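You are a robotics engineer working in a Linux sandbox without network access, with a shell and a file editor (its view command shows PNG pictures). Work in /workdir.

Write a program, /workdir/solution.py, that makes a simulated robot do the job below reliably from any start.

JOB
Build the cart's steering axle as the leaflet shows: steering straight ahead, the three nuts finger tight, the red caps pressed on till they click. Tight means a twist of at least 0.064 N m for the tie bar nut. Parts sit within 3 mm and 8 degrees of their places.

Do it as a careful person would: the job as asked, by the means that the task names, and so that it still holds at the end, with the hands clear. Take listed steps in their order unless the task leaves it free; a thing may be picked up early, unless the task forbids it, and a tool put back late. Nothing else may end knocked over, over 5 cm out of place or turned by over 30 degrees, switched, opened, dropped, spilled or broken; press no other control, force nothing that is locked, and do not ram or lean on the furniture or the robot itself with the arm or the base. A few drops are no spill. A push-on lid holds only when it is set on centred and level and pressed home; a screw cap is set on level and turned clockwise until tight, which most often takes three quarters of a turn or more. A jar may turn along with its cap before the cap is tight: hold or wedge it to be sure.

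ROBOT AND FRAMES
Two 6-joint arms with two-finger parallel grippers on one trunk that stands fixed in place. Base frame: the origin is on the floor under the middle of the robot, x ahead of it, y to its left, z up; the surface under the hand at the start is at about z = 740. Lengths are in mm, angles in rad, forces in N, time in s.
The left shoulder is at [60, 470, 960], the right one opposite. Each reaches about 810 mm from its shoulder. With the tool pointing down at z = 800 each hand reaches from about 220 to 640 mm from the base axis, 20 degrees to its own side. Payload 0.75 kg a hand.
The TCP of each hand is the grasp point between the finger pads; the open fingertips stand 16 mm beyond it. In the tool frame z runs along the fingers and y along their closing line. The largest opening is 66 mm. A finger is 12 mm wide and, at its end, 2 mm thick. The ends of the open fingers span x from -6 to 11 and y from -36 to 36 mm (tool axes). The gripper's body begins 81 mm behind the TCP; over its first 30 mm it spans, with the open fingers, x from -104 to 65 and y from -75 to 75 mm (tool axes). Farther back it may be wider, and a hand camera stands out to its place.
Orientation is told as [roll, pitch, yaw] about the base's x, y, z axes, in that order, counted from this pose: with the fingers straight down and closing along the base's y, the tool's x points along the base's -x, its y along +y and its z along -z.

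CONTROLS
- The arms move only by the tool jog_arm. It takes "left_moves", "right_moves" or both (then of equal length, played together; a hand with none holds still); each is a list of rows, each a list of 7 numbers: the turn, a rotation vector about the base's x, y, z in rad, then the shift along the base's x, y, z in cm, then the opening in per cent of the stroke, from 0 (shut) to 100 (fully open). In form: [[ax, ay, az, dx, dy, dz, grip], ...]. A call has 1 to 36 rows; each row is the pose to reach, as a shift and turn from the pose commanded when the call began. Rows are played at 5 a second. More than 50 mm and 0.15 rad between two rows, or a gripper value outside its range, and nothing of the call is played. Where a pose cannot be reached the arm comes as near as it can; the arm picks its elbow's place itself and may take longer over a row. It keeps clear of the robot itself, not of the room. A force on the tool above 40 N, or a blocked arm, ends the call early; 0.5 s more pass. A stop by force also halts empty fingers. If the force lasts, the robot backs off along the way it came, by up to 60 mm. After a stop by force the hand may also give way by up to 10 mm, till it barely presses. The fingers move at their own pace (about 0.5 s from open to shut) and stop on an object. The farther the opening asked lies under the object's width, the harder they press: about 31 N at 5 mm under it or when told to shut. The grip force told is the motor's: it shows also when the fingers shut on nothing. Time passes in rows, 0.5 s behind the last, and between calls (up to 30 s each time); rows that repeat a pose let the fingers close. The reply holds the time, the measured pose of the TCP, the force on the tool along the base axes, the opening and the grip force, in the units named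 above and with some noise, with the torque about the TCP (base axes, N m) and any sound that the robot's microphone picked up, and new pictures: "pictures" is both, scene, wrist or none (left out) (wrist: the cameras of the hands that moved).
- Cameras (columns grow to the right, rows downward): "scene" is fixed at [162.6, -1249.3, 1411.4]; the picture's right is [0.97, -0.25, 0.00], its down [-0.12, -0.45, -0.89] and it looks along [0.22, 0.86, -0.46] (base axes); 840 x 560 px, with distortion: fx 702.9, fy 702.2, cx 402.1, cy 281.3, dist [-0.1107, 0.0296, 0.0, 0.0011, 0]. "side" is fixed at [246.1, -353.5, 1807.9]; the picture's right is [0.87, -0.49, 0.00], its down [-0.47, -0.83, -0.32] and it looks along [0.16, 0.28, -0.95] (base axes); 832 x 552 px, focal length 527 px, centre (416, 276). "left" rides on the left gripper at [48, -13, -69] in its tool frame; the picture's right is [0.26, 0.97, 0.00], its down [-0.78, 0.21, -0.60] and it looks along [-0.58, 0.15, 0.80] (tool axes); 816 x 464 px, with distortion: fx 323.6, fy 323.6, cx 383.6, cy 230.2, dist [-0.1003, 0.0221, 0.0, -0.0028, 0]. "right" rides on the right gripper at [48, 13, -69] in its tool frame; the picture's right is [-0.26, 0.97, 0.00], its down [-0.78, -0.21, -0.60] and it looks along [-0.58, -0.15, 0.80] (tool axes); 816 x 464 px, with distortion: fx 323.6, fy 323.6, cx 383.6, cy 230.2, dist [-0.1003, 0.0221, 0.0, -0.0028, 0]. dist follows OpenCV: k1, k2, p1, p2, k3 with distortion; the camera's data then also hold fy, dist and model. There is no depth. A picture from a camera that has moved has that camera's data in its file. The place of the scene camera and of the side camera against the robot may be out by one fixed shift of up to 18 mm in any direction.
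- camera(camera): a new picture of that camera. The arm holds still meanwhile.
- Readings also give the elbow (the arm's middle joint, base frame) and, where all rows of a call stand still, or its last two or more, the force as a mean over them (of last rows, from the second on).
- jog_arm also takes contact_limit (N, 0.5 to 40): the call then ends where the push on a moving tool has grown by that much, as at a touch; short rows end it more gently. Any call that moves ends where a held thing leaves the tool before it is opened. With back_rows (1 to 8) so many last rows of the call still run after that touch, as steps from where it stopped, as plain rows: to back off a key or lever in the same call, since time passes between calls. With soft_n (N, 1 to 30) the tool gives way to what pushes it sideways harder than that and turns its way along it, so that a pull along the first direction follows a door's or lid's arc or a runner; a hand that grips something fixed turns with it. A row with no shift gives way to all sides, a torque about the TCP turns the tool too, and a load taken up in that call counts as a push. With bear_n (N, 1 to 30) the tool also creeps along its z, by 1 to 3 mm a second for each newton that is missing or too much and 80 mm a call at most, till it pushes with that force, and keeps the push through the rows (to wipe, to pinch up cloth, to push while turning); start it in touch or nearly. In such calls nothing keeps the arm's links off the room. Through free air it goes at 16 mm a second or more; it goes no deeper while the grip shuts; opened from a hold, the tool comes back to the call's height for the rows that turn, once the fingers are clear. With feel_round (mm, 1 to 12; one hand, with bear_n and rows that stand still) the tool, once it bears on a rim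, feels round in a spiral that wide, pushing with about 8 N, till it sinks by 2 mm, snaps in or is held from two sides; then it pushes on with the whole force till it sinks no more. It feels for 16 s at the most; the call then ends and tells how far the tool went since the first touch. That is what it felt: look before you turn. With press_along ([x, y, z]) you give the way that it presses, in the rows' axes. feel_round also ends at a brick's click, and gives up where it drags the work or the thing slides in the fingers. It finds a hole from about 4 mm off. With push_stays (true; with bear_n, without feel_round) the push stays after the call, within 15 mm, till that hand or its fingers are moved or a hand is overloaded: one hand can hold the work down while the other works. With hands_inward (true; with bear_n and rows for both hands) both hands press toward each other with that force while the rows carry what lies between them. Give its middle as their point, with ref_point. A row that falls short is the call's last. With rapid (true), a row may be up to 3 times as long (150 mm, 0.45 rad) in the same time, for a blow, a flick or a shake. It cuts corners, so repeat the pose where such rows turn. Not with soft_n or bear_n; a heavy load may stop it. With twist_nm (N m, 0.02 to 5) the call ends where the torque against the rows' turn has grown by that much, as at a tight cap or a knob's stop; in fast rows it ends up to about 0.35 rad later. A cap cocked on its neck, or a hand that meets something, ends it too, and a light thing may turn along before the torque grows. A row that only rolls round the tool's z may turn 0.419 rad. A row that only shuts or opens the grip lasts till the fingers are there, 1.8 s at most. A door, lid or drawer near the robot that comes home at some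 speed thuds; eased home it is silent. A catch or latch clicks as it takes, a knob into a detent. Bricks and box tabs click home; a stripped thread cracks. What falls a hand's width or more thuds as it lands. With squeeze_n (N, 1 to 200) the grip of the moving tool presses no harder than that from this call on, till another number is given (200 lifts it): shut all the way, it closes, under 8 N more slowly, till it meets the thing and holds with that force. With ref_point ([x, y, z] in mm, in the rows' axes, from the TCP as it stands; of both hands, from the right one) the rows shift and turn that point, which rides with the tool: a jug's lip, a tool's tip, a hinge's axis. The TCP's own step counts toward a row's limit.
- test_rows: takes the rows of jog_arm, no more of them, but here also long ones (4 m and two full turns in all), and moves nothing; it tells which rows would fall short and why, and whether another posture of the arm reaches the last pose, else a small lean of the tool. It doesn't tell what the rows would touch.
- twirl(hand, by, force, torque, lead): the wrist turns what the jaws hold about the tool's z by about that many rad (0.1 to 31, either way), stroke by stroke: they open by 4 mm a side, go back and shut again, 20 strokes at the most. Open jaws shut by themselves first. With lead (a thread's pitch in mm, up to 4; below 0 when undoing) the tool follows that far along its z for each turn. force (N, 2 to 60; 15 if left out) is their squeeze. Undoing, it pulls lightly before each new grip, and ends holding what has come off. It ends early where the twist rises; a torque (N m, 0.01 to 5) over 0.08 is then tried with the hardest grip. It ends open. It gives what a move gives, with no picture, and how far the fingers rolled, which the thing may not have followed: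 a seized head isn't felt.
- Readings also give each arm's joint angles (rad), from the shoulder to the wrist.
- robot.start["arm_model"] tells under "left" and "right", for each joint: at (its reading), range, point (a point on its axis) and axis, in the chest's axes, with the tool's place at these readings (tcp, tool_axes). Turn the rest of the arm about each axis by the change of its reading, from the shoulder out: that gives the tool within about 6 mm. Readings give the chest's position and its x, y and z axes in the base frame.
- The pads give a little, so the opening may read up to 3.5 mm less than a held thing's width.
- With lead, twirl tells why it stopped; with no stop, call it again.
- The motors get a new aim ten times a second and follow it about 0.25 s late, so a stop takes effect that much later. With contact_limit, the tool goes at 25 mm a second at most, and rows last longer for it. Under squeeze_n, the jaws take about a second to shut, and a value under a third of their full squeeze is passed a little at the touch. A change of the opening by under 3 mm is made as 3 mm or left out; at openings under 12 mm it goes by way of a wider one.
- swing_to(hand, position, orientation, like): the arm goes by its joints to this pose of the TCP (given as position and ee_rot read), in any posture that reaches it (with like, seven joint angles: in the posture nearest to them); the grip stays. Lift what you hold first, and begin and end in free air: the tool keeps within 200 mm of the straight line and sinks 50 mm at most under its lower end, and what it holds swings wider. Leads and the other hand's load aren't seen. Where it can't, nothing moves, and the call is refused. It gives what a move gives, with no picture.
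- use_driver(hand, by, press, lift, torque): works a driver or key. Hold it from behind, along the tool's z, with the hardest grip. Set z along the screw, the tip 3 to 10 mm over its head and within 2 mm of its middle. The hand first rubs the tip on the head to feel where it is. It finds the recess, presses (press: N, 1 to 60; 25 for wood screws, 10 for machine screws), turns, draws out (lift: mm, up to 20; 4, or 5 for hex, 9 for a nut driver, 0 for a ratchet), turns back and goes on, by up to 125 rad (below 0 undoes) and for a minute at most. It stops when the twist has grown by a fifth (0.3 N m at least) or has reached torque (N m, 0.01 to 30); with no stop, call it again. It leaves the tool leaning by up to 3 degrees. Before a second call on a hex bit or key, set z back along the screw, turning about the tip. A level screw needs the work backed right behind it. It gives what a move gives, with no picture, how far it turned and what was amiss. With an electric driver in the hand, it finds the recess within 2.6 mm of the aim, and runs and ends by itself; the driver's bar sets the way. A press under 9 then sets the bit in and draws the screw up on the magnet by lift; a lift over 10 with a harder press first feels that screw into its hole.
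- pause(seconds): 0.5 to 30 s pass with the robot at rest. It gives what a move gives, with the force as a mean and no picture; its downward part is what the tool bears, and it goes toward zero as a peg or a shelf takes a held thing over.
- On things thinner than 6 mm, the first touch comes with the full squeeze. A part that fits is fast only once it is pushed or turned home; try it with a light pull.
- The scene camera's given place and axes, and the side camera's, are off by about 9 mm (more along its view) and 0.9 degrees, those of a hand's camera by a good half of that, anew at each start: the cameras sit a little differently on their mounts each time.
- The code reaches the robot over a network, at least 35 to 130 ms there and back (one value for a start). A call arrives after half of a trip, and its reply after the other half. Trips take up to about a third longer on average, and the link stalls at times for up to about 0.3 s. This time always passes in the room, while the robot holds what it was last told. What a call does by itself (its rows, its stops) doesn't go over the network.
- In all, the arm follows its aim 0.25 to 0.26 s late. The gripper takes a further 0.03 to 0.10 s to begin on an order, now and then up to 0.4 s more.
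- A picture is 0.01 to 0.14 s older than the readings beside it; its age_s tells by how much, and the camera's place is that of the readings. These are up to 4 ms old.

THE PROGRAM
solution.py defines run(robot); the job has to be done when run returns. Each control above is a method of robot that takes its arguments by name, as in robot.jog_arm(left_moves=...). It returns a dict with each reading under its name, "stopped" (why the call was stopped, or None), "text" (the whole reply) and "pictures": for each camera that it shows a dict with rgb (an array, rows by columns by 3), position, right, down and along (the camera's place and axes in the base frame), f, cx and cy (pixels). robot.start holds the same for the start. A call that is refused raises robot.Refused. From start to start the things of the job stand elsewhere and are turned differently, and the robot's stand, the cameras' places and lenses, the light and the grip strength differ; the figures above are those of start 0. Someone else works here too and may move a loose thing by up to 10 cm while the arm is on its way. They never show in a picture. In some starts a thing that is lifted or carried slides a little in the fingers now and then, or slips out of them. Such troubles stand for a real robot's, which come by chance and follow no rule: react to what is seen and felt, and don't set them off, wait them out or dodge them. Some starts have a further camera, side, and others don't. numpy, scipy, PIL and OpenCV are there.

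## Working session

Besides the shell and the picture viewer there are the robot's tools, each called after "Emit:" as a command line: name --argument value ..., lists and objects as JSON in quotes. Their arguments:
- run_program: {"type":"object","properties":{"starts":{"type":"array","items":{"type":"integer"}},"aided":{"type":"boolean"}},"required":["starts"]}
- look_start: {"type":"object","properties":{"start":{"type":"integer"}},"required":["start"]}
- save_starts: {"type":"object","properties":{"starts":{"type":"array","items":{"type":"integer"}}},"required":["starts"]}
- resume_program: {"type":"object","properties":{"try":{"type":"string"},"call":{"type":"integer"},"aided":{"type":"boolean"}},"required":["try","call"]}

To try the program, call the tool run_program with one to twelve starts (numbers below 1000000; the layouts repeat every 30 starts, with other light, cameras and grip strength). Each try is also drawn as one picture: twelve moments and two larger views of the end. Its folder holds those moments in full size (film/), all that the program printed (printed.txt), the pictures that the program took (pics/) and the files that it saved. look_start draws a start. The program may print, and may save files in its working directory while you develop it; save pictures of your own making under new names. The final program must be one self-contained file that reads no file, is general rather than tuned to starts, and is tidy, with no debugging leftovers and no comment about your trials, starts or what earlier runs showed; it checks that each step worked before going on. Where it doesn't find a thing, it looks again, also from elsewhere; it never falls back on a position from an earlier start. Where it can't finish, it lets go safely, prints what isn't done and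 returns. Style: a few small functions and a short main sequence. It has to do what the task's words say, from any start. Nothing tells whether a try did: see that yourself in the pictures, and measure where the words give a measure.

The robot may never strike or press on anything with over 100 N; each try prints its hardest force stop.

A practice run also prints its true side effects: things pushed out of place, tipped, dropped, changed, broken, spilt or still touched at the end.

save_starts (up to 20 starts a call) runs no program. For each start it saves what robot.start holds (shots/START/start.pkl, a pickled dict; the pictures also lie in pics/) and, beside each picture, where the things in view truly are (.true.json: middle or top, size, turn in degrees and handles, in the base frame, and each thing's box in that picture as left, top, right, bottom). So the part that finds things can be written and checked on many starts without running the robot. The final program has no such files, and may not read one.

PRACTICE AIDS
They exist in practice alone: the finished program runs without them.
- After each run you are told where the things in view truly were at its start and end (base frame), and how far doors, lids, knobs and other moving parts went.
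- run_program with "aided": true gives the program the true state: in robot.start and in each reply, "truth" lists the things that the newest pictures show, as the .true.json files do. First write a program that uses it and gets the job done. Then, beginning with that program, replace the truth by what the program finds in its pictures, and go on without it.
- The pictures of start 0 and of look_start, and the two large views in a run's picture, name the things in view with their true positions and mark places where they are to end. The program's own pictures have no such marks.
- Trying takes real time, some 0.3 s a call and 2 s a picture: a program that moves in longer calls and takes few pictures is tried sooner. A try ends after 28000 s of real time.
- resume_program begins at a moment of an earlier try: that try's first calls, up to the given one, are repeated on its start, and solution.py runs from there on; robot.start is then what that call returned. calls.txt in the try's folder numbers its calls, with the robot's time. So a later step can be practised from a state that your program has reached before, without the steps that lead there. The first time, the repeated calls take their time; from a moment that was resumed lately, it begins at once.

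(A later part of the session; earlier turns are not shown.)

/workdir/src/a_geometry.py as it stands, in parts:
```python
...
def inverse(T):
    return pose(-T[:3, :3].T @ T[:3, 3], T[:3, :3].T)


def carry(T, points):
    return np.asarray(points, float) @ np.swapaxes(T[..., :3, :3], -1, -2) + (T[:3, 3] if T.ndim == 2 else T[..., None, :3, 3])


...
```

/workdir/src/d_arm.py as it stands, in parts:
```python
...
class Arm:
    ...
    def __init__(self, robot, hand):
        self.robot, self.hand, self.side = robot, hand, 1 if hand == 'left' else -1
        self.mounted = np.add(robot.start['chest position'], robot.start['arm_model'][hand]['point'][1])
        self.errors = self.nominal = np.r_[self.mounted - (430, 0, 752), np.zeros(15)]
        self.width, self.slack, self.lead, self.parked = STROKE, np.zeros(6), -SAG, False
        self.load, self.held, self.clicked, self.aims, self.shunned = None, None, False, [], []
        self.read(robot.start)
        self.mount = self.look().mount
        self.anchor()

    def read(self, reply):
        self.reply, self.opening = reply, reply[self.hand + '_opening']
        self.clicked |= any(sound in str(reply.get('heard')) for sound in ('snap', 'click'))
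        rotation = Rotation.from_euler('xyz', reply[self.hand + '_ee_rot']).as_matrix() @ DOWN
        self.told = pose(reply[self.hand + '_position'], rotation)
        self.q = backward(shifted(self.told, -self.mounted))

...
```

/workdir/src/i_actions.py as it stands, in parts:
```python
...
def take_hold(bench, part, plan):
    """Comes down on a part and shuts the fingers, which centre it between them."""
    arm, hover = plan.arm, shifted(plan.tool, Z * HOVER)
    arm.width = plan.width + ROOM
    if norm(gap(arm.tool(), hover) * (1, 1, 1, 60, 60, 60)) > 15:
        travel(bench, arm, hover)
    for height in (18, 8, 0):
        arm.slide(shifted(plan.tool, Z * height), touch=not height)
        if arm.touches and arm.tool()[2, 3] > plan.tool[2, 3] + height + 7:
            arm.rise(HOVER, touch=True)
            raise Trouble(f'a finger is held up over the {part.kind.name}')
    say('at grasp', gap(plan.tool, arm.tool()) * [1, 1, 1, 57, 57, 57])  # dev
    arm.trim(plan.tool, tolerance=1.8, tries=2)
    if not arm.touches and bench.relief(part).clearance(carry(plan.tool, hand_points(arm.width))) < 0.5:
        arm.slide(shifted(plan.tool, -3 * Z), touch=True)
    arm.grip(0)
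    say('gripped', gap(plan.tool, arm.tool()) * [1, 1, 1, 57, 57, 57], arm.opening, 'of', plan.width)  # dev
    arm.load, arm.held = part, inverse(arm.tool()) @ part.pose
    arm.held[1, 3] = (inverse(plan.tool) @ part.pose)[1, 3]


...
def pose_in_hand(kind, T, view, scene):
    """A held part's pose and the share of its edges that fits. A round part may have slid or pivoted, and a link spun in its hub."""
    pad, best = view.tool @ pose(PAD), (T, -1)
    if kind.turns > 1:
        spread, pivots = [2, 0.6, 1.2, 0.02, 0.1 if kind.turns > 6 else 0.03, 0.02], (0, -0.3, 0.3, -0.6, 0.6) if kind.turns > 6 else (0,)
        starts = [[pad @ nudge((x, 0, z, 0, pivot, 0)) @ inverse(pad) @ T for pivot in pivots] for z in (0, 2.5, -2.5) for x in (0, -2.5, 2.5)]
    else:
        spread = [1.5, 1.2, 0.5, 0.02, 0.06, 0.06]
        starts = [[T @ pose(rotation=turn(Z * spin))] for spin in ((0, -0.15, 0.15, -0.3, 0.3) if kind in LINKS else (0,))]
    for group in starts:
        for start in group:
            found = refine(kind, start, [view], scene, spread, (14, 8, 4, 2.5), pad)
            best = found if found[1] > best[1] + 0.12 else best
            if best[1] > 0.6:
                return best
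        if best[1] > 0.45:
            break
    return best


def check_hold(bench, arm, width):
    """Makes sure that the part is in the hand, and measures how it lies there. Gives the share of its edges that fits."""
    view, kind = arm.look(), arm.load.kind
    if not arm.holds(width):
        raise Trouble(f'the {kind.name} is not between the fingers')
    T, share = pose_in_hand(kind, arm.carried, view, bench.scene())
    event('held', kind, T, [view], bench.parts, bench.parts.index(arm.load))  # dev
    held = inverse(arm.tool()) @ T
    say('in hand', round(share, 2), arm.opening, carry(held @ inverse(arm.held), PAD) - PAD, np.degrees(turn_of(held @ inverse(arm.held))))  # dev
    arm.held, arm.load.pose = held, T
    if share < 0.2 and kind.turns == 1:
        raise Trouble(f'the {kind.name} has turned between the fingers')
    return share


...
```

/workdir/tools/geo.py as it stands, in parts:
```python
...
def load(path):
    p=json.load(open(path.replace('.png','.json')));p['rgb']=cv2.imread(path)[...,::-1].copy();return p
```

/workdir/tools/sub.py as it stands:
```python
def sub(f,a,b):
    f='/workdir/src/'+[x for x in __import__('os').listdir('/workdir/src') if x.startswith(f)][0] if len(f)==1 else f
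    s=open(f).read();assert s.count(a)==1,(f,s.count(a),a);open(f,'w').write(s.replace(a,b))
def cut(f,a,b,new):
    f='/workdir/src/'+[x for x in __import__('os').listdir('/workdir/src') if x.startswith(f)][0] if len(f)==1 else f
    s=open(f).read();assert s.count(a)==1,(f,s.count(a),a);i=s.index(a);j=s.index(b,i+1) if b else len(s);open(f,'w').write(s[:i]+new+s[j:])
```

```bash
cd /workdir && python3 - <<'E'
exec(open('tools/sub.py').read())
sub('i',"    arm.held[1, 3] = (inverse(plan.tool) @ part.pose)[1, 3]\n","    arm.held[1, 3] = (inverse(plan.tool) @ part.pose)[1, 3] + np.median(arm.centres)\n")
sub('i',"        spread, pivots = [2, 0.6, 1.2, 0.02, 0.1 if kind.turns > 6 else 0.03, 0.02], (0, -0.3, 0.3, -0.6, 0.6) if kind.turns > 6 else (0,)\n",
"        spread, pivots = ([2, 1, 1.2, 0.02, 0.1, 0.02], (0, -0.3, 0.3, -0.6, 0.6)) if kind.turns > 6 else ([2, 0.6, 1.2, 0.02, 0.03, 0.02], (0,))\n")
sub('i',"    arm.held, arm.load.pose = held, T\n","    arm.held, arm.load.pose = held, T\n    if share > 0.55 and kind.turns > 6:\n        arm.centres.append(carry(held, kind.middle)[1])\n")
sub('d',"        self.load, self.held, self.clicked, self.aims, self.shunned = None, None, False, [], []\n","        self.load, self.held, self.clicked, self.aims, self.shunned, self.centres = None, None, False, [], [], [0.0]\n")
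E
cat tools/ex.sh; grep -n "Trying again" runs/030_start100/printed.txt runs/030_start114/printed.txt | cut -c1-160; cat src/j_*
```

```text
#!/bin/bash
# ex.sh RUN a b : printed lines of calls a..b
awk -v a=$2 -v b=$3 '{ if (match($0,/^\[[0-9]+ /)) n=substr($0,2,RLENGTH-2)+0; if (n>=a && n<=b) print }' /workdir/runs/$1/printed.txt | cut -c1-${4:-200}
runs/030_start100/printed.txt:66:Trying again, as the thrust collar sticks on its pin.
runs/030_start100/printed.txt:555:Trying again, as the nut is not between the fingers.
runs/030_start100/printed.txt:564:Trying again, as the nut is not between the fingers.
runs/030_start100/printed.txt:569:Trying again, as no hand can take the nut.
runs/030_start100/printed.txt:577:Trying again, as the nut is not between the fingers.
runs/030_start114/printed.txt:302:Trying again, as the spacer lay under the steering.
runs/030_start114/printed.txt:381:Trying again, as the tie bar sticks on its pin.
runs/030_start114/printed.txt:572:Trying again, as the nut lay under the steering.
runs/030_start114/printed.txt:638:Trying again, as the fingers have missed the nut.
runs/030_start114/printed.txt:647:Trying again, as the fingers have missed the nut.
runs/030_start114/printed.txt:653:Trying again, as a finger is held up over the nut.


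# ---------------------------------------------------------------- caps, nuts and steering

PITCH, SIXTH, ROLL, TWIST = 1.25, np.pi / 3, 2.62, 0.13
NUT_START, NUT_HOME, NUT_ROOM = 27.3, 20.0, 30.0
NUT_POINT = np.array([2.5, 0, PAD[2]])


def press_home(bench, cap):
    """Presses a cap with the shut fingertips, ever harder, till it clicks."""
    plan = plan_touch(bench, carry(cap.pose, Z * CAP.height))
    arm, tool = plan.arm, plan.tool
    tips = FINGERTIPS @ tool[:3, :3].T
    touching = pose(carry(cap.pose, Z * CAP.height) - np.average(tips, 0, np.exp(-2 * tips[:, 2])), tool[:3, :3])
    for forces in ((14, 22, 29), (20, 29, 30)):
        arm.width = 0
        travel(bench, arm, shifted(touching, Z * 20), picture=True)
        seen = shifted(touching, bench.track(arm.look(), bench.beam))
        arm.slide(shifted(seen, Z * 5))
        arm.trim(shifted(seen, Z * 4), tolerance=1.5)
        for force in forces:
            off = gap(seen, arm.tool())
            if not arm.clicked and norm(off[:2]) < 9 and off[2] > -4:
                arm.bear(force)
                say('bear', force, gap(seen, arm.tool()) * [1, 1, 1, 57, 57, 57], arm.reply[arm.hand + '_force'], arm.clicked)  # dev
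        arm.rise(50, touch=True)
        arm.anchor()
        if arm.clicked:
            return
    check_seat(bench, arm, cap, cap.seat)
    raise Trouble('a red cap does not click')


def fit_cap(bench, seat):
    cap = fit(bench, CAP, seat)
    if not cap.fast and not any(arm.clicked for arm in bench.arms):
        press_home(bench, cap)
    cap.fast = True
    for arm in bench.arms:
        arm.clicked = False


def bites(arm):
    """Turns a nut that is held on its stud. Tells whether a light pull shows that the thread has taken."""
    if arm.q[5] > 0.6:
        arm.roll(-arm.q[5])
    arm.roll(ROLL - arm.q[5], -Z)
    low = arm.tool()
    for height in (10, 15):
        arm.slide(shifted(low, Z * height), touch=True)
        say('pull', height, gap(low, arm.tool())[:3], arm.reply[arm.hand + '_force'], arm.opening)  # dev
        risen = arm.tool()[2, 3] - low[2, 3]
        if risen < height - 4 and arm.push < -4:
            return arm.slide(low, touch=True)
        if risen > 7.5:
            break
    return False


def start_nut(bench, plan, seat):
    arm, nut = plan.arm, plan.arm.load
    next(goal for goal, _ in offers(bench, plan, seat, 6) if bites(arm))
    let_go(arm, NUT_ROOM - PLAY, HOVER)
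    check_seat(bench, arm, nut, seat)


def take_nut(bench, arm, nut, tool, higher):
    """Rolls the open hand back by whole flats of the nut, and shuts it on the nut, clear of the washer. Tells whether it has it."""
    start = arm.q[5] - (arm.q[5] + ROLL + 0.2) // SIXTH * SIXTH
    arm.roll(start - arm.q[5], pictures='wrist')
    link, height = nut.seat.host, max(nut.seat.place[2] + 2, NUT_HOME + 4.5) + higher
    shift = bench.track(arm.look(), link, 0.45)
    goal = pose(carry(link.pose, (LEVER, 0, height)) + shift, tool[:3, :3] @ turn(Z * (start - arm.joints(tool)[5])))
    arm.slide(goal @ pose(-NUT_POINT))
    arm.trim(goal, pose(NUT_POINT), 1.5, 6)
    arm.grip(0)
    say('nut taken', gap(goal, arm.tool() @ pose(NUT_POINT)) * [1, 1, 1, 57, 57, 57], 'opening', arm.opening, 'height', round(nut.seat.place[2] - NUT_HOME, 1))  # dev
    return on_nut(arm)


def on_nut(arm):
    return 11 < arm.opening < 15.5


def stroke(arm, nut, angle, proof):
    """Turns the held nut on, and draws its stud toward the steering angle meanwhile. Tells whether the twist stopped it."""
    start, height, link = arm.q[5], nut.seat.place[2], nut.seat.host
    by, step = (1.8, 0.08) if proof else (ROLL - start, 0.4 if height > NUT_HOME + 1.6 else 0.16)
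    draw = link.pose[:3, 1] * np.clip(LEVER * (angle - yaw_of(link.pose)), -4, 4) * (not proof)
    orbit = arm.tool()[:3, :3] @ (turn(Z * by) @ NUT_POINT - NUT_POINT)
    free = arm.roll(by, draw - orbit - Z * by * PITCH / (2 * np.pi), step, twist_nm=TWIST)
    nut.seat.place = (LEVER, 0, max(height - (arm.q[5] - start) * PITCH / (2 * np.pi), NUT_HOME))
    say('stroke', proof, round(arm.q[5] - start, 2), free, arm.opening, arm.reply[arm.hand + '_force'], arm.reply[arm.hand + '_torque'], nut_truth(arm))  # dev
    return not free and on_nut(arm)


def tighten(bench, nut, angle):
    """Runs a nut down by strokes of the wrist, till the twist stops a stroke and then a slow one with a new grip."""
    plan = plan_touch(bench, carry(nut.seat.host.pose, (LEVER, 0, NUT_HOME)))
    arm, tool = plan.arm, plan.tool
    arm.width, stopped, higher, misses = NUT_ROOM, False, 0.0, 0
    say('tighten', arm.hand, 'lean', round(np.degrees(angle_between(tool[:3, 2], -Z))), 'bend', arm.joints(tool)[2].round(2))  # dev
    travel(bench, arm, shifted(tool, Z * 25))
    for _ in range(22):
        if take_nut(bench, arm, nut, tool, higher):
            proof, misses = stopped, 0
            stopped = stroke(arm, nut, angle, proof)
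            nut.fast = bool(proof and stopped and nut.seat.place[2] < NUT_HOME + 2.5)
        else:
            higher, misses = np.clip(higher + (1.5 if arm.opening > 13 else -1.5), -3, 4.5), misses + 1
        arm.grip(NUT_ROOM)
        arm.rise(HOVER if nut.fast else 12, picture=nut.fast)
        if nut.fast:
            bench.track(arm.look(), nut.seat.host, 0.3)
            return
        if misses > 3:
            look_at(bench, arm, nut.middle, 150, floor=20)
            check_seat(bench, arm, nut, nut.seat)
            raise Trouble('the fingers do not find the nut')
    raise Trouble('the nut does not get tight')


def fit_nut(bench, seat):
    nut = fit_on_stud(bench, NUT, seat, start_nut)
    if not nut.fast:
        mark(bench, 'tighten')  # dev
        tighten(bench, nut, handy_angle(bench, seat.host))


def fit_on_stud(bench, kind, seat, method=slide_on):
    """Swings a link to where its stud is handy, and fits a part on that."""
    recover(bench, seat)
    angle, link = handy_angle(bench, seat.host), bench.of(YOKE)[0] if bench.tied else seat.host
    if abs(angle - yaw_of(seat.host.pose)) > 0.15 and not bench.occupant(kind, seat):
        stands_at(bench, link, angle, 0.1)
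    return fit(bench, kind, seat, method)


def steer(bench, plan, link, angle, tolerance):
    """Swings a link to an angle by its handle, watching it, as the arm may give way before the link does."""
    arm, aim, way = feasible(plan, link).arm, yaw_of(link.pose), np.sign(angle - yaw_of(link.pose))
    take_hold(bench, link, plan)
    own, arm.load = inverse(arm.held), None
    for _ in range(30):
        left = way * (angle - yaw_of(link.pose))
        if left < tolerance / 2 or not arm.holds(plan.width) or abs(aim - yaw_of(link.pose)) > 0.5:
            break
        step = way * np.clip(left - 0.03 * (left > 0.1), 0.015, 0.3)
        aim += step
        bench.swing(link, yaw_of(link.pose) + step)
        arm.follow([arm.joints(pose(link.pose[:3, 3] + turn(Z * aim) @ own[:3, 3], link.pose[:3, :3] @ own[:3, :3]))], picture=True, touch=True)
        bench.track(arm.look(), link, 0.3)
        say('steer', round(np.degrees(aim), 1), arm.reply[arm.hand + '_force'], arm.opening)  # dev
    let_go(arm, plan.width + 5, HOVER)


def stands_at(bench, link, angle, tolerance):
    """Looks whether a link stands at an angle, and steers it there if it does not."""
    observe(bench, link)
    stands = abs(yaw_of(link.pose) - angle) < tolerance
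    for _ in range(0 if stands else 3):
        steer(bench, *plan_swing(bench, link, angle), tolerance)
        if abs(yaw_of(link.pose) - angle) < 0.2:
            break
    return stands


def set_steering(bench, angle, tolerance):
    """Sets the steering to an angle, till all three links are seen to stand so."""
    mark(bench, 'set_steering')  # dev
    for slack in np.linspace(1, 1.8, 6):
        if all([stands_at(bench, bench.of(kind)[0], angle, tolerance * slack) for kind in (YOKE, RIGHT_KNUCKLE, LEFT_KNUCKLE)]):
            return
    raise Stuck('the steering does not stay where it is set')
```

```bash
cd /workdir && sed -n 545,600p runs/030_start100/printed.txt | cut -c1-170; echo ------; sed -n 628,668p runs/030_start114/printed.txt | cut -c1-170
```

```text
[760 1496s] CALL jog_arm stopped in row 3 (right hand): the torque grew by the amount asked; the commanded pose is now the measured one []
[761 1497s] stroke True 0.03 False 12.3 [3.5, 3.7, 0.5] [-0.09, 0.08, 0.06] []
[763 1500s] track yoke 0.39 [-0.3  -0.64  0.01] -58.4
[763 1500s] MARK nut
[765 1508s] examine nut 0.85 [-139.8  -318.15   -2.9 ] moved [-0.67 -0.49  1.98] tilt 81
[767 1518s] examine nut 0.85 [-139.04 -317.77   -3.56] moved [ 0.76  0.38 -0.66] tilt 87
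[767 1518s] plan right 26.2 False [-103.99 -359.89    6.4 ] tilt 3
[772 1528s] at grasp [-0.51 -0.65 -0.56 -0.12  0.1  -0.12]
[773 1530s] gripped [-0.33 -0.25 -0.38 -0.27 -0.12 -0.24] 12.6 of 14.6
[774 1531s] CALL jog_arm stopped in row 4 (right hand): the held thing left the tool; the commanded pose is now the measured one []
Trying again, as the nut is not between the fingers.
[779 1537s] MARK nut
[781 1543s] seek nut [-134. -316.    0.]
[781 1543s] identify nut [-144. -320.] [-140. -317.   -5.] 0.65 90
[783 1551s] examine nut 0.85 [-139.75 -317.4    -3.99] moved [ 0.05 -0.89  0.84] tilt 89
[783 1551s] plan right 27.1 False [-104.   -359.92    6.41] tilt 1
[786 1555s] at grasp [ 0.18  0.69  0.7   0.21 -0.    0.59]
[787 1556s] gripped [ 0.3   1.18  1.09  0.32 -0.11  0.42] 10.9 of 14.6
[788 1557s] CALL jog_arm stopped in row 3 (right hand): the held thing left the tool; the commanded pose is now the measured one []
Trying again, as the nut is not between the fingers.
[793 1564s] MARK nut
[795 1571s] seek nut [-137. -313.    0.]
[795 1571s] identify nut [-138. -314.] [-139. -314.   -5.] 0.45 90
[798 1581s] examine nut 0.76 [-139.13 -313.91   -0.76] moved [0.03 0.44 4.5 ] tilt 90
Trying again, as no hand can take the nut.
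[798 1581s] MARK nut
[800 1601s] examine nut 0.81 [-139.24 -314.57   -4.61] moved [-0.11 -0.66 -3.85] tilt 90
[803 1611s] examine nut 0.41 [-139.32 -314.4    -4.78] moved [-0.08  0.18 -0.16] tilt 90
[803 1611s] plan right 28.9 False [-103.99 -359.8     6.41] tilt 0
[806 1615s] at grasp [-1.26 -0.02 -0.48 -0.29  0.34 -0.24]
[807 1616s] gripped [-1.04  0.29 -0.48 -0.22  0.33  0.16] 13.4 of 14.6
[808 1618s] CALL jog_arm stopped in row 3 (right hand): the held thing left the tool; the commanded pose is now the measured one []
Trying again, as the nut is not between the fingers.
[813 1624s] MARK nut
[815 1632s] seek nut [-134. -311.    0.]
[815 1632s] identify nut [-138. -314.] [-139. -311.   -5.] 0.94 90
[817 1642s] examine nut 0.83 [-140.05 -311.81   -4.92] moved [-0.58 -0.41 -0.03] tilt 90
[817 1642s] plan right 29.5 False [-103.99 -359.72    6.41] tilt 0
[820 1646s] at grasp [-1.32 -0.16 -0.34 -0.21  0.35  0.1 ]
[821 1648s] gripped [-1.61 -0.25 -0.73 -0.21  0.4   0.17] 13.7 of 14.6
[822 1650s] in hand 0.69 13.7 [ 0.47 -0.97 -1.08] [ 0.17  0.53 -0.39]
[826 1658s] set down [-0.99 -0.69 -1.72 -0.02  0.02  0.2 ]
[829 1662s] examine nut 0.54 [-102.87 -357.35    6.47] moved [-0.68  4.15  1.65] tilt 90
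[829 1662s] MARK nut
[831 1669s] examine nut 0.47 [-103.   -356.45    6.53] moved [-0.13  0.9   0.05] tilt 90
[831 1669s] plan right 13.5 False [  74.7  -241.11   -0.53] tilt 45
[834 1673s] at grasp [-0.41 -0.3  -0.28 -0.12  0.23 -0.4 ]
[835 1675s] gripped [-0.01 -0.32 -0.69 -0.11  0.06 -0.44] 13.7 of 14.6
[836 1677s] in hand 0.62 13.7 [0.04 0.16 0.6 ] [-0.06  0.13  0.03]
[839 1684s] set down [ 0.86 -1.06 -1.01 -0.18 -0.35 -0.35]
[842 1688s] examine nut 0.88 [  76.86 -241.4     3.96] moved [ 0.68 -0.15 -0.63] tilt 0
[842 1688s] MARK nut
[844 1696s] examine nut 0.8 [  76.33 -240.3     4.15] moved [-0.53  1.11  0.19] tilt 0
[844 1696s] plan right 0.4 True [  42.25 -207.93   60.  ] tilt 0
[847 1701s] at grasp [ 0.95 -0.05 -0.29 -0.22 -0.22  0.21]
[848 1702s] gripped [ 1.06  0.15 -0.49 -0.16 -0.24  0.16] 12.0 of 13.0
------
[929 1909s] track yoke 0.42 [ 0.44 -0.34 -0.12] -65.7
[933 1914s] nut taken [ 1.03 -1.2   0.21 -0.02 -0.33  0.13] opening 12.2 height 0.3
[934 1915s] CALL jog_arm stopped in row 3 (right hand): the torque grew by the amount asked; the commanded pose is now the measured one []
[935 1916s] stroke True 0.03 False 12.2 [1.5, 0.9, 4.9] [-0.08, 0.04, 0.09] []
[937 1919s] track yoke 0.4 [ 0.33 -0.16 -0.18] -66.0
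[937 1919s] MARK nut
[940 1930s] examine nut 0.92 [ -96.81 -423.85   -5.44] moved [-0.19  0.02  0.22] tilt 90
[940 1930s] plan right 25.5 False [ -76.   -360.01    6.41] tilt 8
[943 1934s] at grasp [-1.24  1.37 -0.39  0.41  0.45  0.55]
[946 1938s] gripped [ 4.99 -1.4   7.91  0.18 -1.25 -0.29] 0.0 of 14.6
Trying again, as the fingers have missed the nut.
[949 1943s] MARK nut
[951 1949s] seek nut [ -91. -423.   -0.]
[951 1949s] identify nut [ -90. -428.] [ -92. -424.   -5.] 0.65 90
[953 1956s] examine nut 0.8 [ -91.67 -423.68   -5.43] moved [ 0.35 -0.07 -0.51] tilt 90
[953 1956s] plan right 26.4 False [ -76.   -359.88    6.41] tilt 0
[956 1960s] at grasp [ 1.29 -1.29  1.16 -0.01 -0.33  0.  ]
[958 1963s] CALL jog_arm stopped in row 3 (right hand): the held thing left the tool; the commanded pose is now the measured one []
[959 1964s] gripped [ 1.49  0.37  6.09  0.07 -0.51  0.16] 0.0 of 14.6
Trying again, as the fingers have missed the nut.
[962 1968s] MARK nut
[964 1975s] seek nut [ -90. -424.   -0.]
[964 1975s] identify nut [ -90. -422.] [ -92. -424.   -5.] 0.65 90
[966 1983s] examine nut 0.34 [ -92.47 -424.14   -5.24] moved [-0.67 -0.53 -0.25] tilt 84
[966 1983s] plan right 26.2 False [ -68.03 -360.19    6.37] tilt 1
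Trying again, as a finger is held up over the nut.
[972 1995s] MARK nut
[974 2004s] examine nut 0.83 [ -92.4  -424.47   -4.3 ] moved [ 0.06 -0.33  0.94] tilt 79
[974 2004s] plan right 12.6 False [ -72.14 -319.46   -0.3 ] tilt 41
[979 2015s] at grasp [ 0.02 -1.16  1.3   0.24 -0.27 -0.26]
[981 2017s] gripped [-0.66 -2.88 -0.4   0.19 -0.17  0.22] 12.2 of 14.6
[982 2019s] in hand 0.31 12.2 [-0.75 -0.13 -0.02] [ 0.09  0.   -0.05]
[985 2026s] set down [ 0.08  0.36  0.11 -0.08 -0.24 -0.25]
[988 2030s] examine nut 0.89 [ -74.23 -317.63    3.98] moved [-2.29  1.38 -0.73] tilt 0
[988 2030s] MARK nut
[990 2036s] examine nut 0.73 [ -74.01 -318.36    3.99] moved [ 0.22 -0.73  0.01] tilt 0
[990 2036s] plan right 0.4 True [  34.02 -212.41   60.  ] tilt 0
[993 2040s] at grasp [-0.74  0.08 -0.12  0.06  0.14  0.2 ]
[994 2042s] gripped [-0.93  0.19 -0.42 -0.02  0.22  0.31] 12.2 of 13.0
[995 2044s] in hand 0.47 12.2 [0.41 0.38 0.03] [ 0.08 -0.01 -0.12]
[997 2047s] in hand 0.47 12.2 [ 0.04 -0.07  0.26] [0.05 0.13 0.06]
```

```bash
cd /workdir && cat src/a_* src/b_*
```

```text
"""Builds the cart's steering axle as its leaflet shows, with two arms and their hand cameras.

All places are in the jig's frame: the origin lies on the board under the middle kingpin, x points
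away from the robot, y to its left and z up. Lengths are in mm and angles in rad.
"""
import contextlib
import functools
import itertools

import cv2
import numpy as np
from scipy import ndimage
from scipy.spatial import ConvexHull
from scipy.spatial.transform import Rotation

X, Y, Z = np.eye(3)
DOWN = np.diag([-1.0, 1.0, -1.0])
norm = np.linalg.norm


class Trouble(Exception):
    """A step did not go as it should, and may be tried again."""


class Stuck(Exception):
    """The job cannot be finished."""


# ---------------------------------------------------------------- poses and solids

def unit(v):
    return v / np.maximum(norm(v, axis=-1, keepdims=True), 1e-12)


def turn(vector):
    vector = np.asarray(vector, float)
    return cv2.Rodrigues(vector)[0] if vector.ndim == 1 else Rotation.from_rotvec(vector).as_matrix()


def turn_of(rotation):
    return Rotation.from_matrix(rotation[:3, :3]).as_rotvec()


def pose(place=(0, 0, 0), rotation=np.eye(3)):
    T = np.zeros(np.broadcast_shapes(np.shape(place)[:-1], rotation.shape[:-2]) + (4, 4))
    T[..., :3, :3], T[..., :3, 3], T[..., 3, 3] = rotation, place, 1
    return T


def nudge(six):
    """The pose made of a shift and a rotation vector."""
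    return pose(six[:3], turn(six[3:]))


def inverse(T):
    return pose(-T[:3, :3].T @ T[:3, 3], T[:3, :3].T)


def carry(T, points):
    return np.asarray(points, float) @ np.swapaxes(T[..., :3, :3], -1, -2) + (T[:3, 3] if T.ndim == 2 else T[..., None, :3, 3])


def shifted(T, by):
    return pose(T[..., :3, 3] + by, T[..., :3, :3])


def wrap(angle):
    return (angle + np.pi) % (2 * np.pi) - np.pi


def yaw_of(T):
    return np.arctan2(T[1, 0] - T[0, 1], T[0, 0] + T[1, 1])


def angle_between(a, b):
    return np.arccos(np.clip(unit(a) @ unit(b), -1, 1))


def righting(axis):
    """The smallest rotation that takes this axis to the vertical."""
    return turn(unit(np.cross(axis, Z) + 1e-9 * X) * angle_between(axis, Z))


class Solid:
    """A convex solid of one colour, with sample points along its edges."""

    def __init__(self, colour, corners, step=2.5):
        hull = ConvexHull(corners)
        self.colour, self.corners = colour, hull.points[hull.vertices]
        self.planes = np.unique(hull.equations.round(5), axis=0)
        self.middle = (self.corners.min(0) + self.corners.max(0)) / 2
        self.radius = norm(self.corners - self.middle, axis=1).max()
        rows = []
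        for face, corner in itertools.product(range(len(hull.simplices)), range(3)):
            other = hull.neighbors[face, corner]
            first, second = hull.equations[face, :3], hull.equations[other, :3]
            if other > face and first @ second < 0.9999:
                a, b = hull.points[np.delete(hull.simplices[face], corner)]
                count = max(1, round(norm(b - a) / step))
                rows += [[a + (b - a) * (i + 0.5) / count, unit(b - a), first, second] for i in range(count)]
        self.samples = np.array(rows).transpose(1, 0, 2)

    def surface(self, cell):
        """Patches of the faces, about a cell wide: their middles, and their normals times their areas."""
        hull, random = ConvexHull(self.corners), np.random.default_rng(0)
        a, b, c = hull.points[hull.simplices].transpose(1, 0, 2)
        areas = norm(np.cross(b - a, c - a), axis=1) / 2
        faces = random.choice(len(areas), 20000, p=areas / areas.sum())
        points = (hull.points[hull.simplices[faces]] * random.dirichlet(np.ones(3), len(faces))[..., None]).sum(1)
        normals = hull.equations[faces, :3]
        keys = np.c_[np.floor((points - self.middle) / cell), (1.3 * normals).round()]
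        groups = np.unique(keys, axis=0, return_inverse=True)[1].ravel()
        sums = np.array([np.bincount(groups, column) for column in np.c_[points, normals, np.ones(len(faces))].T]).T
        sums = sums[sums[:, 6] > 0.15 * np.median(sums[:, 6])]
        return sums[:, :3] / sums[:, 6:], sums[:, 3:6] * areas.sum() / len(faces)

    def outline(self, eye):
        """Points and tangents of the silhouette as seen from the eye."""
        points, tangents, first, second = self.samples
        a, b = ((eye - points) * first).sum(1), ((eye - points) * second).sum(1)
        edge = a * b < 0
        sign = np.sign((np.cross(points - eye, tangents) * (first + second)).sum(1))
        return points[edge], (tangents * sign[:, None])[edge]

    def depth(self, eye, rays):
        """How far each ray goes till it meets the solid."""
        far = np.full(len(rays), np.inf)
        to = self.middle - eye
        along = rays @ to
        near = np.flatnonzero((to @ to - along ** 2 < self.radius ** 2) & (along > -self.radius))
        if len(near):
            slope = rays[near] @ self.planes[:, :3].T + 1e-12
            t = -(self.planes[:, :3] @ eye + self.planes[:, 3]) / slope
            enter, leave = np.where(slope < 0, t, 0).max(1), np.where(slope > 0, t, np.inf).min(1)
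            far[near] = np.where(enter < leave, enter, np.inf)
        return far


def thinned(points, cell):
    return points[np.unique((points / cell).round(), axis=0, return_index=True)[1]]


def circle(x, y, radius, sides=32):
    angles = np.arange(sides) * 2 * np.pi / sides
    return np.c_[x + radius * np.cos(angles), y + radius * np.sin(angles)]


def rounded(x0, x1, y0, y1, radius):
    return np.vstack([circle(x, y, radius, 16) for x in (x0 + radius, x1 - radius) for y in (y0 + radius, y1 - radius)])


def plate(colour, z0, z1, *outlines, step=2.5):
    points = np.vstack(outlines)
    return Solid(colour, np.vstack([np.c_[points, np.full(len(points), z)] for z in (z0, z1)]), step)


def box(colour, x0, x1, y0, y1, z0, z1, step=2.5):
    return plate(colour, z0, z1, list(itertools.product((x0, x1), (y0, y1))), step=step)


def lathe(colour, profile, x=0, y=0, place=np.eye(4), sides=32):
    """A turned solid from its (radius, height) profile."""
    rings = [np.c_[circle(x, y, radius, sides), np.full(sides, z)] for radius, z in profile]
    return Solid(colour, carry(place, np.vstack(rings)), 1.5)


def cast(eye, rays, scene):
    """For each ray the distance to the first solid of the scene, and that solid's colour."""
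    far, colour = np.full(len(rays), np.inf), np.full(len(rays), '', 'U8')
    for solids, T in scene:
        own_eye, own_rays = (eye - T[:3, 3]) @ T[:3, :3], rays @ T[:3, :3]
        for solid in solids:
            depth = solid.depth(own_eye, own_rays)
            colour[depth < far] = solid.colour
            far = np.minimum(far, depth)
    return far, colour

# ---------------------------------------------------------------- what things look like

WOODS = {'board', 'table', 'block'}
WOOD_COLOURS = {'board': np.array([200.0, 168.0, 108.0]), 'table': np.array([165.0, 122.0, 72.0])}

# For finding edges: signals of the linear channels that fall at a thing's outline, and the backgrounds where they do.
SIGNALS = {
    'black': (lambda r, g, b: -25 * r ** 0.55, WOODS | {'stand'}),
    'board': (lambda r, g, b: 35 * g ** 0.62, {'table'}),
    'block': (lambda r, g, b: -18 * g ** 0.62, {'board'}),
    'white': (lambda r, g, b: 45 * (b + 0.02) / (r + 0.04), WOODS | {'mirror', 'rim', 'stand'}),
    'red': (lambda r, g, b: 30 * (0.8 * r - 1.3 * g), WOODS | {'black', 'mirror', 'white', 'hand'}),
    'orange': (lambda r, g, b: 30 * (0.8 * r - 1.2 * g), WOODS | {'black', 'mirror', 'hand'}),
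    'blue': (lambda r, g, b: 30 * (b - 0.7 * r), WOODS | {'black', 'brass', 'mirror', 'hand'}),
    'brass': (lambda r, g, b: -60 * (b + 0.01) / (g + 0.02), WOODS | {'black', 'blue', 'white', 'hand'}),
    'any': (lambda *channels: -30 * norm(np.gradient(np.sqrt(channels), axis=2), axis=0).cumsum(1), {'black', 'hand', 'white', 'rim'}),
}
GLOSSY = ['white', 'rim', 'hole']

# For finding things: margins that are over 0 on a colour, and over 1 where it is plain.
TESTS = {
    'black': lambda r, g, b: np.min([((62 + 6 * (b - 0.8 * r)).clip(62, 120) - r) / 15, (1.6 * r + 20 - b) / 6, (b - 0.48 * r + 3) / 3], 0),
    'white': lambda r, g, b: np.minimum((b - 0.655 * r) / (0.05 * r + 1), np.minimum(r - 62, 1.15 * r - b) / 12),
    'rim': lambda r, g, b: TESTS['white'](r, g, b),
    'red': lambda r, g, b: np.minimum((0.68 * r - 14 - g) / 6, (0.18 * r + 1 - g + b) / (0.04 * r + 1)),
    'orange': lambda r, g, b: np.minimum((0.6 * r - 6 - g) / 8, (g - b - 0.2 * r) / (0.04 * r + 1)),
    'blue': lambda r, g, b: np.minimum(b - 1.05 * r - 12, b - g - 10) / 6,
    'brass': lambda r, g, b: np.minimum((0.5 * g - 2 - b) / (0.05 * g + 1), (g - 0.56 * r) / 4),
    'wood': lambda r, g, b: np.minimum((0.655 * r - b) / (0.05 * r + 1), (r - 45) / 15),
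}

WOOD_HUES = {'white': (1, 0.84, 0.56), 'rim': (1, 0.84, 0.56), 'brass': (1, 0.84, 0.51), 'red': (1, 0.8, 0.5), 'orange': (1, 0.8, 0.5)}
LOOKALIKES = {'white': GLOSSY, 'rim': GLOSSY, 'brass': [*GLOSSY, 'black', 'block', 'stand'], 'orange': ['block', 'stand']}

TABLE_EDGE, TABLE_TOP, BEAM_TOP, PIN_TOP = -190.0, -12.0, 24.7, 74.7
BOARD_X, BOARD_Y = (-134.4, 184.0), (-419.0, 419.0)
PINS, LEVER, PLATE, STUD_TOP, HUB_TOP, HOLE = (-140.0, 0.0, 140.0), 80.0, 4.0, 30.3, 32.0, 4.9
PEGS, BAR_RESTS = [(-43.4, y, 9.0) for y in (-232, -284, -336)], np.array([(153.0, 0, 14), (143, -40, 14), (143, 40, 14)])


def both(function):
    return [solid for side in (-1, 1) for solid in function(side)]


def beam():
    section = rounded(-12.5, 12.5, 0, BEAM_TOP, 2)
    tube = Solid('black', [(x, y, z) for x, z in section for y in (-165, 165)])
    tabs = [plate('black', 0, 2.3, rounded(-45, 45, y - 14, y + 14, 4)) for y in (-85, 85)]
    pins = [lathe('mirror', [(6, BEAM_TOP), (6, PIN_TOP - 1.5), (4.6, PIN_TOP - 0.3)], 0, y) for y in PINS]
    return [tube] + tabs + pins + [lathe('white', [(4.8, PIN_TOP - 0.3), (4.8, PIN_TOP)], 0, y) for y in PINS]


def blocks(side):
    return [box('block', -23, 23, side * 165.5, side * 175.5, 0, 17.4),
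            *both(lambda end: [box('block', end * 13, end * 23, side * 110.5, side * 165.5, 0, 17.4)]),
            box('stand', 132, 173, side * 94, side * 106, 0, 14), box('stand', 44, 65, side * 315, side * 326, 0, 11)]


def finger(side):
    """A finger in the tool's frame at no opening: its tip exactly, the rest generously."""
    def frustum(colour, *faces):
        return Solid(colour, [(x, side * y, z) for xs, ys, z in faces for x in xs for y in ys], 1.0)
    bulge = [(x, side * y, z) for x, z in circle(8, -42, 19, 12) for y in (5, 30)]
    return [frustum('black', ((-1.6, 8.4), (0, 1.7), 15.8), ((-15, 15.2), (3.6, 19), -22)),
            frustum('hand', ((-14, 16), (3, 19), -17), ((-28, 22), (7, 40), -81)), Solid('hand', bulge, 10)]


JIG = [box('table', TABLE_EDGE, 480, -750, 750, -40, TABLE_TOP, 200), box('board', *BOARD_X, *BOARD_Y, TABLE_TOP, 0, 10),
       *beam(), *both(blocks), lathe('block', [(12.7, 0), (12.7, 21)], -95, -125),
       *[lathe('stand', [(6.5, 0), (6.5, 9)], x, y) for x, y, _ in PEGS]]
FINGERS = {side: finger(side) for side in (-1, 1)}
FINGER_SKIN = np.vstack([thinned(solid.samples[0], cell) for solid, cell in zip(FINGERS[1], (4, 10, 12))])
FINGERTIPS = np.array([(-1.6, 0, 15.8), (8.4, 0, 15.8)])
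BODY_SKIN = np.vstack([np.mgrid[x:65:6j, -75:75:7j, z:z + 1].reshape(3, -1).T for x, z in ((-35, -81), (-104, -100), (-104, -150))]
                      + [np.mgrid[42:58:2j, -22:22:4j, -68:-67].reshape(3, -1).T])


class Kind:
    """A kind of part. Its frame lies as it is fitted, with the origin at the lower mouth of its bore.

    A grip is the point between the pads, the closing direction, the width and a cost.
    A round part looks the same after one of its so many turns, and an even one also upside down.
    A handle is a set of grips by which the part is moved without being lifted.
    Rough grips lie off the middle, and only serve to get a round part out of a corner.
    """

    def __init__(self, name, colour, solids, grips, turns=1, even=False, rests=(0,), marks=None, handle=None):
        self.name, self.colour, self.solids, self.turns, self.even = name, colour, solids, turns, even
        self.grips, self.handle = grips, handle and Kind(name, colour, solids, handle, marks=[None])
        self.rests = [[tilt] for tilt in rests]
        self.slants = [0.4, 0.8, 1.2, 1.9, 2.3, 2.7] if turns > 1 else [0.1, 0.2, 0.35, 0.55]
        corners = np.vstack([solid.corners for solid in solids])
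        self.middle, self.height = (corners.min(0) + corners.max(0)) / 2, corners[:, 2].max()
        self.radius = norm(corners - self.middle, axis=1).max()
        self.skin = thinned(np.vstack([solid.samples[0] for solid in solids]), 3.5 if self.radius < 100 else 6)
        self.marks = marks or [self.mark(colour) for colour in TESTS if any(solid.colour == colour for solid in solids)]

    def rough(self):
        grips = [(point + aside, closing, width, cost) for point, closing, width, cost in self.grips
                 for aside in (4 * Z, -4 * Z, 4 * np.cross(closing, Z), -4 * np.cross(closing, Z))]
        grips = [(point, *rest) for point, *rest in grips if norm(point[:2]) < 5 and 0 <= point[2] < self.height + 1]
        return Kind(self.name, self.colour, self.solids, grips, self.turns, marks=[None])

    def mark(self, colour):
        """A colour with the middles and areas of the patches that show it."""
        return colour, *map(np.vstack, zip(*[self.open_surface(solid) for solid in self.solids if solid.colour == colour]))

    def open_surface(self, solid):
        """The patches of one of its solids that no other hides."""
        points, areas = solid.surface(np.clip(self.radius / 4.5 if self.radius < 120 else 8, 2, 0.6 * solid.radius))
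        hidden = [(points @ other.planes[:, :3].T + other.planes[:, 3] < 0.02).all(1) for other in self.solids if other is not solid and other.colour != 'hole']
        keep = ~np.any(hidden + [np.zeros(len(points), bool)], 0)
        return (points - 0.9 * unit(areas))[keep], areas[keep] * (3 if solid.colour == 'brass' else 1)


def faced_ring(radius, height):
    """A ring of which only the faces have a colour of their own."""
    return [lathe('rim', [(radius - 0.05, 0.1), (radius - 0.05, height - 0.1)]),
            *[lathe('white', [(radius, z), (radius, z + 0.1)]) for z in (0, height - 0.1)]]


HUB = lathe('black', [(10.7, 0), (10.7, HUB_TOP)])
STUD = lathe('brass', [(4, PLATE), (4, STUD_TOP - 1.4), (2.6, STUD_TOP)], LEVER)


def plate_grips(x, width):
    return [((x, 0, 1.5), side * Y, width, 100 / abs(x) - 1.4) for side in (-1, 1)]


def edge_grips(y, width):
    """Grips across the tie bar, which holds even if the closing line slants."""
    return [((0, y, 0.5), turn(Y * slant)[:, 0] * side, width, 4 * abs(slant)) for slant in np.arange(-6, 7) * 0.07 for side in (-1, 1)]


def across(width, *heights):
    return [(Z * height, Y, width, 0.3 * rank) for rank, height in enumerate(heights)]


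def hub_grips(weight):
    """Grips on a hub, the better the more they close along the line to where its weight lies."""
    return [(Z * height, (*closing, 0), 21.6, cost + abs(closing @ (weight[1], -weight[0])) / 10)
            for closing in circle(0, 0, 1, 24) for height, cost in ((17, 0), (25, 0.7))]


def knuckle(name, side):
    outward = pose(Z * 17, turn(-X * side * np.pi / 2))
    solids = [plate('black', 0, PLATE, circle(0, 0, 11), circle(LEVER, 0, 11)), HUB, STUD,
              lathe('black', [(9, 5), (9, 16.6)], place=outward), lathe('white', [(5.9, 16.6), (5.9, 66)], place=outward)]
    return Kind(name, 'black', solids, hub_grips((18, 14 * side)), handle=plate_grips(64, 22) + plate_grips(52, 22))


def yoke():
    waist = [(x, side * y) for x, y in ((-40, 16), (-12, 23), (20, 23)) for side in (-1, 1)]
    solids = [plate('black', 0, PLATE, outline) for outline in (rounded(-94, -10, -16, 16, 12.5), [*waist, *rounded(50, 92, -15.3, 15.3, 12)])]
    return Kind('yoke', 'black', solids + [HUB, STUD], hub_grips((4, 0)), handle=plate_grips(-70, 32) + plate_grips(-50, 32))


def tie_bar():
    """Two shanks and two cheeks round the middle hole, which is lined with small wedges."""
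    cheek = [(x, end * y) for x, y in ((17.8, 2), (17, 6.5), (10.6, 30), (6, 30)) for end in (-1, 1)]
    outlines = [[*rounded(-10.6, 10.6, 20, 151.2, 4), (-10.6, 6), (10.6, 6)], [*circle(0, -141, 10.6), (-10.6, -6), (10.6, -6)], cheek, np.negative(cheek)]
    wedges = [np.vstack([np.roll(circle(0, 0, radius, 8), shift, 0)[:2] for radius in (HOLE, 9.5)]) for shift in range(8)]
    solids = [plate('black', 0, PLATE, outline) for outline in outlines] + [plate('black', 0, PLATE, wedge, step=1) for wedge in wedges]
    grips, ends = edge_grips(0, 34.5) + [(0 * Z, side * X, 34.5, 1) for side in (-1, 1)], edge_grips(-128, 21) + edge_grips(128, 21)
    return Kind('tie bar', 'black', solids, grips, handle=ends)


def leaflet():
    slope = pose(Z * TABLE_TOP, turn(-Y * 1.08))
    paper = [(x, y, 0) for x in (4, 30, 70) for y in (-200, 200)] + [(4, y, 0) for y in range(-180, 181, 30)]
    around = [(-7, y, TABLE_TOP) for y in range(-200, 201, 40)] + [(x, y, TABLE_TOP) for x in (0, 8) for y in (-212, 212)]
    marks = [('white', carry(slope, paper), np.tile(slope[:3, 2], (len(paper), 1))), ('wood', np.array(around), np.tile(Z, (len(around), 1)))]
    sheet = carry(slope, box('paper', 0, 305, -226, 226, -3, 0, 100).corners)
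    return Kind('leaflet', 'white', [Solid('paper', np.vstack([sheet, sheet * (1, 1, 0) + (20, 0, TABLE_TOP)]), 50)], [], marks=marks)


COLLAR = Kind('thrust collar', 'white', faced_ring(12.3, 8), across(24.6, 5, 7), 24, True, (0, np.pi / 2))
WASHER = Kind('washer', 'white', faced_ring(10.3, 2) + [lathe('hole', [(4.4, z), (4.4, z + 0.1)]) for z in (-0.02, 1.92)], across(20, 1, 0), 24, True)
SPACER = Kind('spacer', 'blue', [lathe('blue', [(7.8, 0), (7.8, 10)])], across(15.6, 5.5, 7.5), 24, True, (0, np.pi / 2))
CAP = Kind('red cap', 'red', [lathe('red', [(11, 0), (11, 11.5), (9, 14)])], across(22, 7, 9), 24, rests=(0, np.pi / 2, np.pi))
NUT = Kind('nut', 'brass', [lathe('brass', [(7.4, 0), (7.4, 5.5)], sides=6), lathe('brass', [(6.2, 5), (6.2, 7.5), (5.5, 8)])],
           [((-2.6, 0, 4.3), Y, 13, 0), ((0, 0, 2.6), Y, 13, 1), ((0, 2.6, 4.1), X, 14.6, 3)], 6, rests=(0, np.pi / 2, np.pi))
DRAWBAR_PIN = Kind('drawbar pin', 'orange', [lathe('mirror', [(4, 0), (4, 30)]), lathe('orange', [(10, 30), (10, 42), (8.5, 44)])],
                   across(20, 36), 24, rests=(0, 1.37, np.pi))
BEAM = Kind('beam', 'black', JIG[1:], [], marks=[None])
YOKE, TIE_BAR, LEAFLET = yoke(), tie_bar(), leaflet()
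RIGHT_KNUCKLE, LEFT_KNUCKLE = knuckle('right knuckle', -1), knuckle('left knuckle', 1)
LINKS = (RIGHT_KNUCKLE, YOKE, LEFT_KNUCKLE)
```

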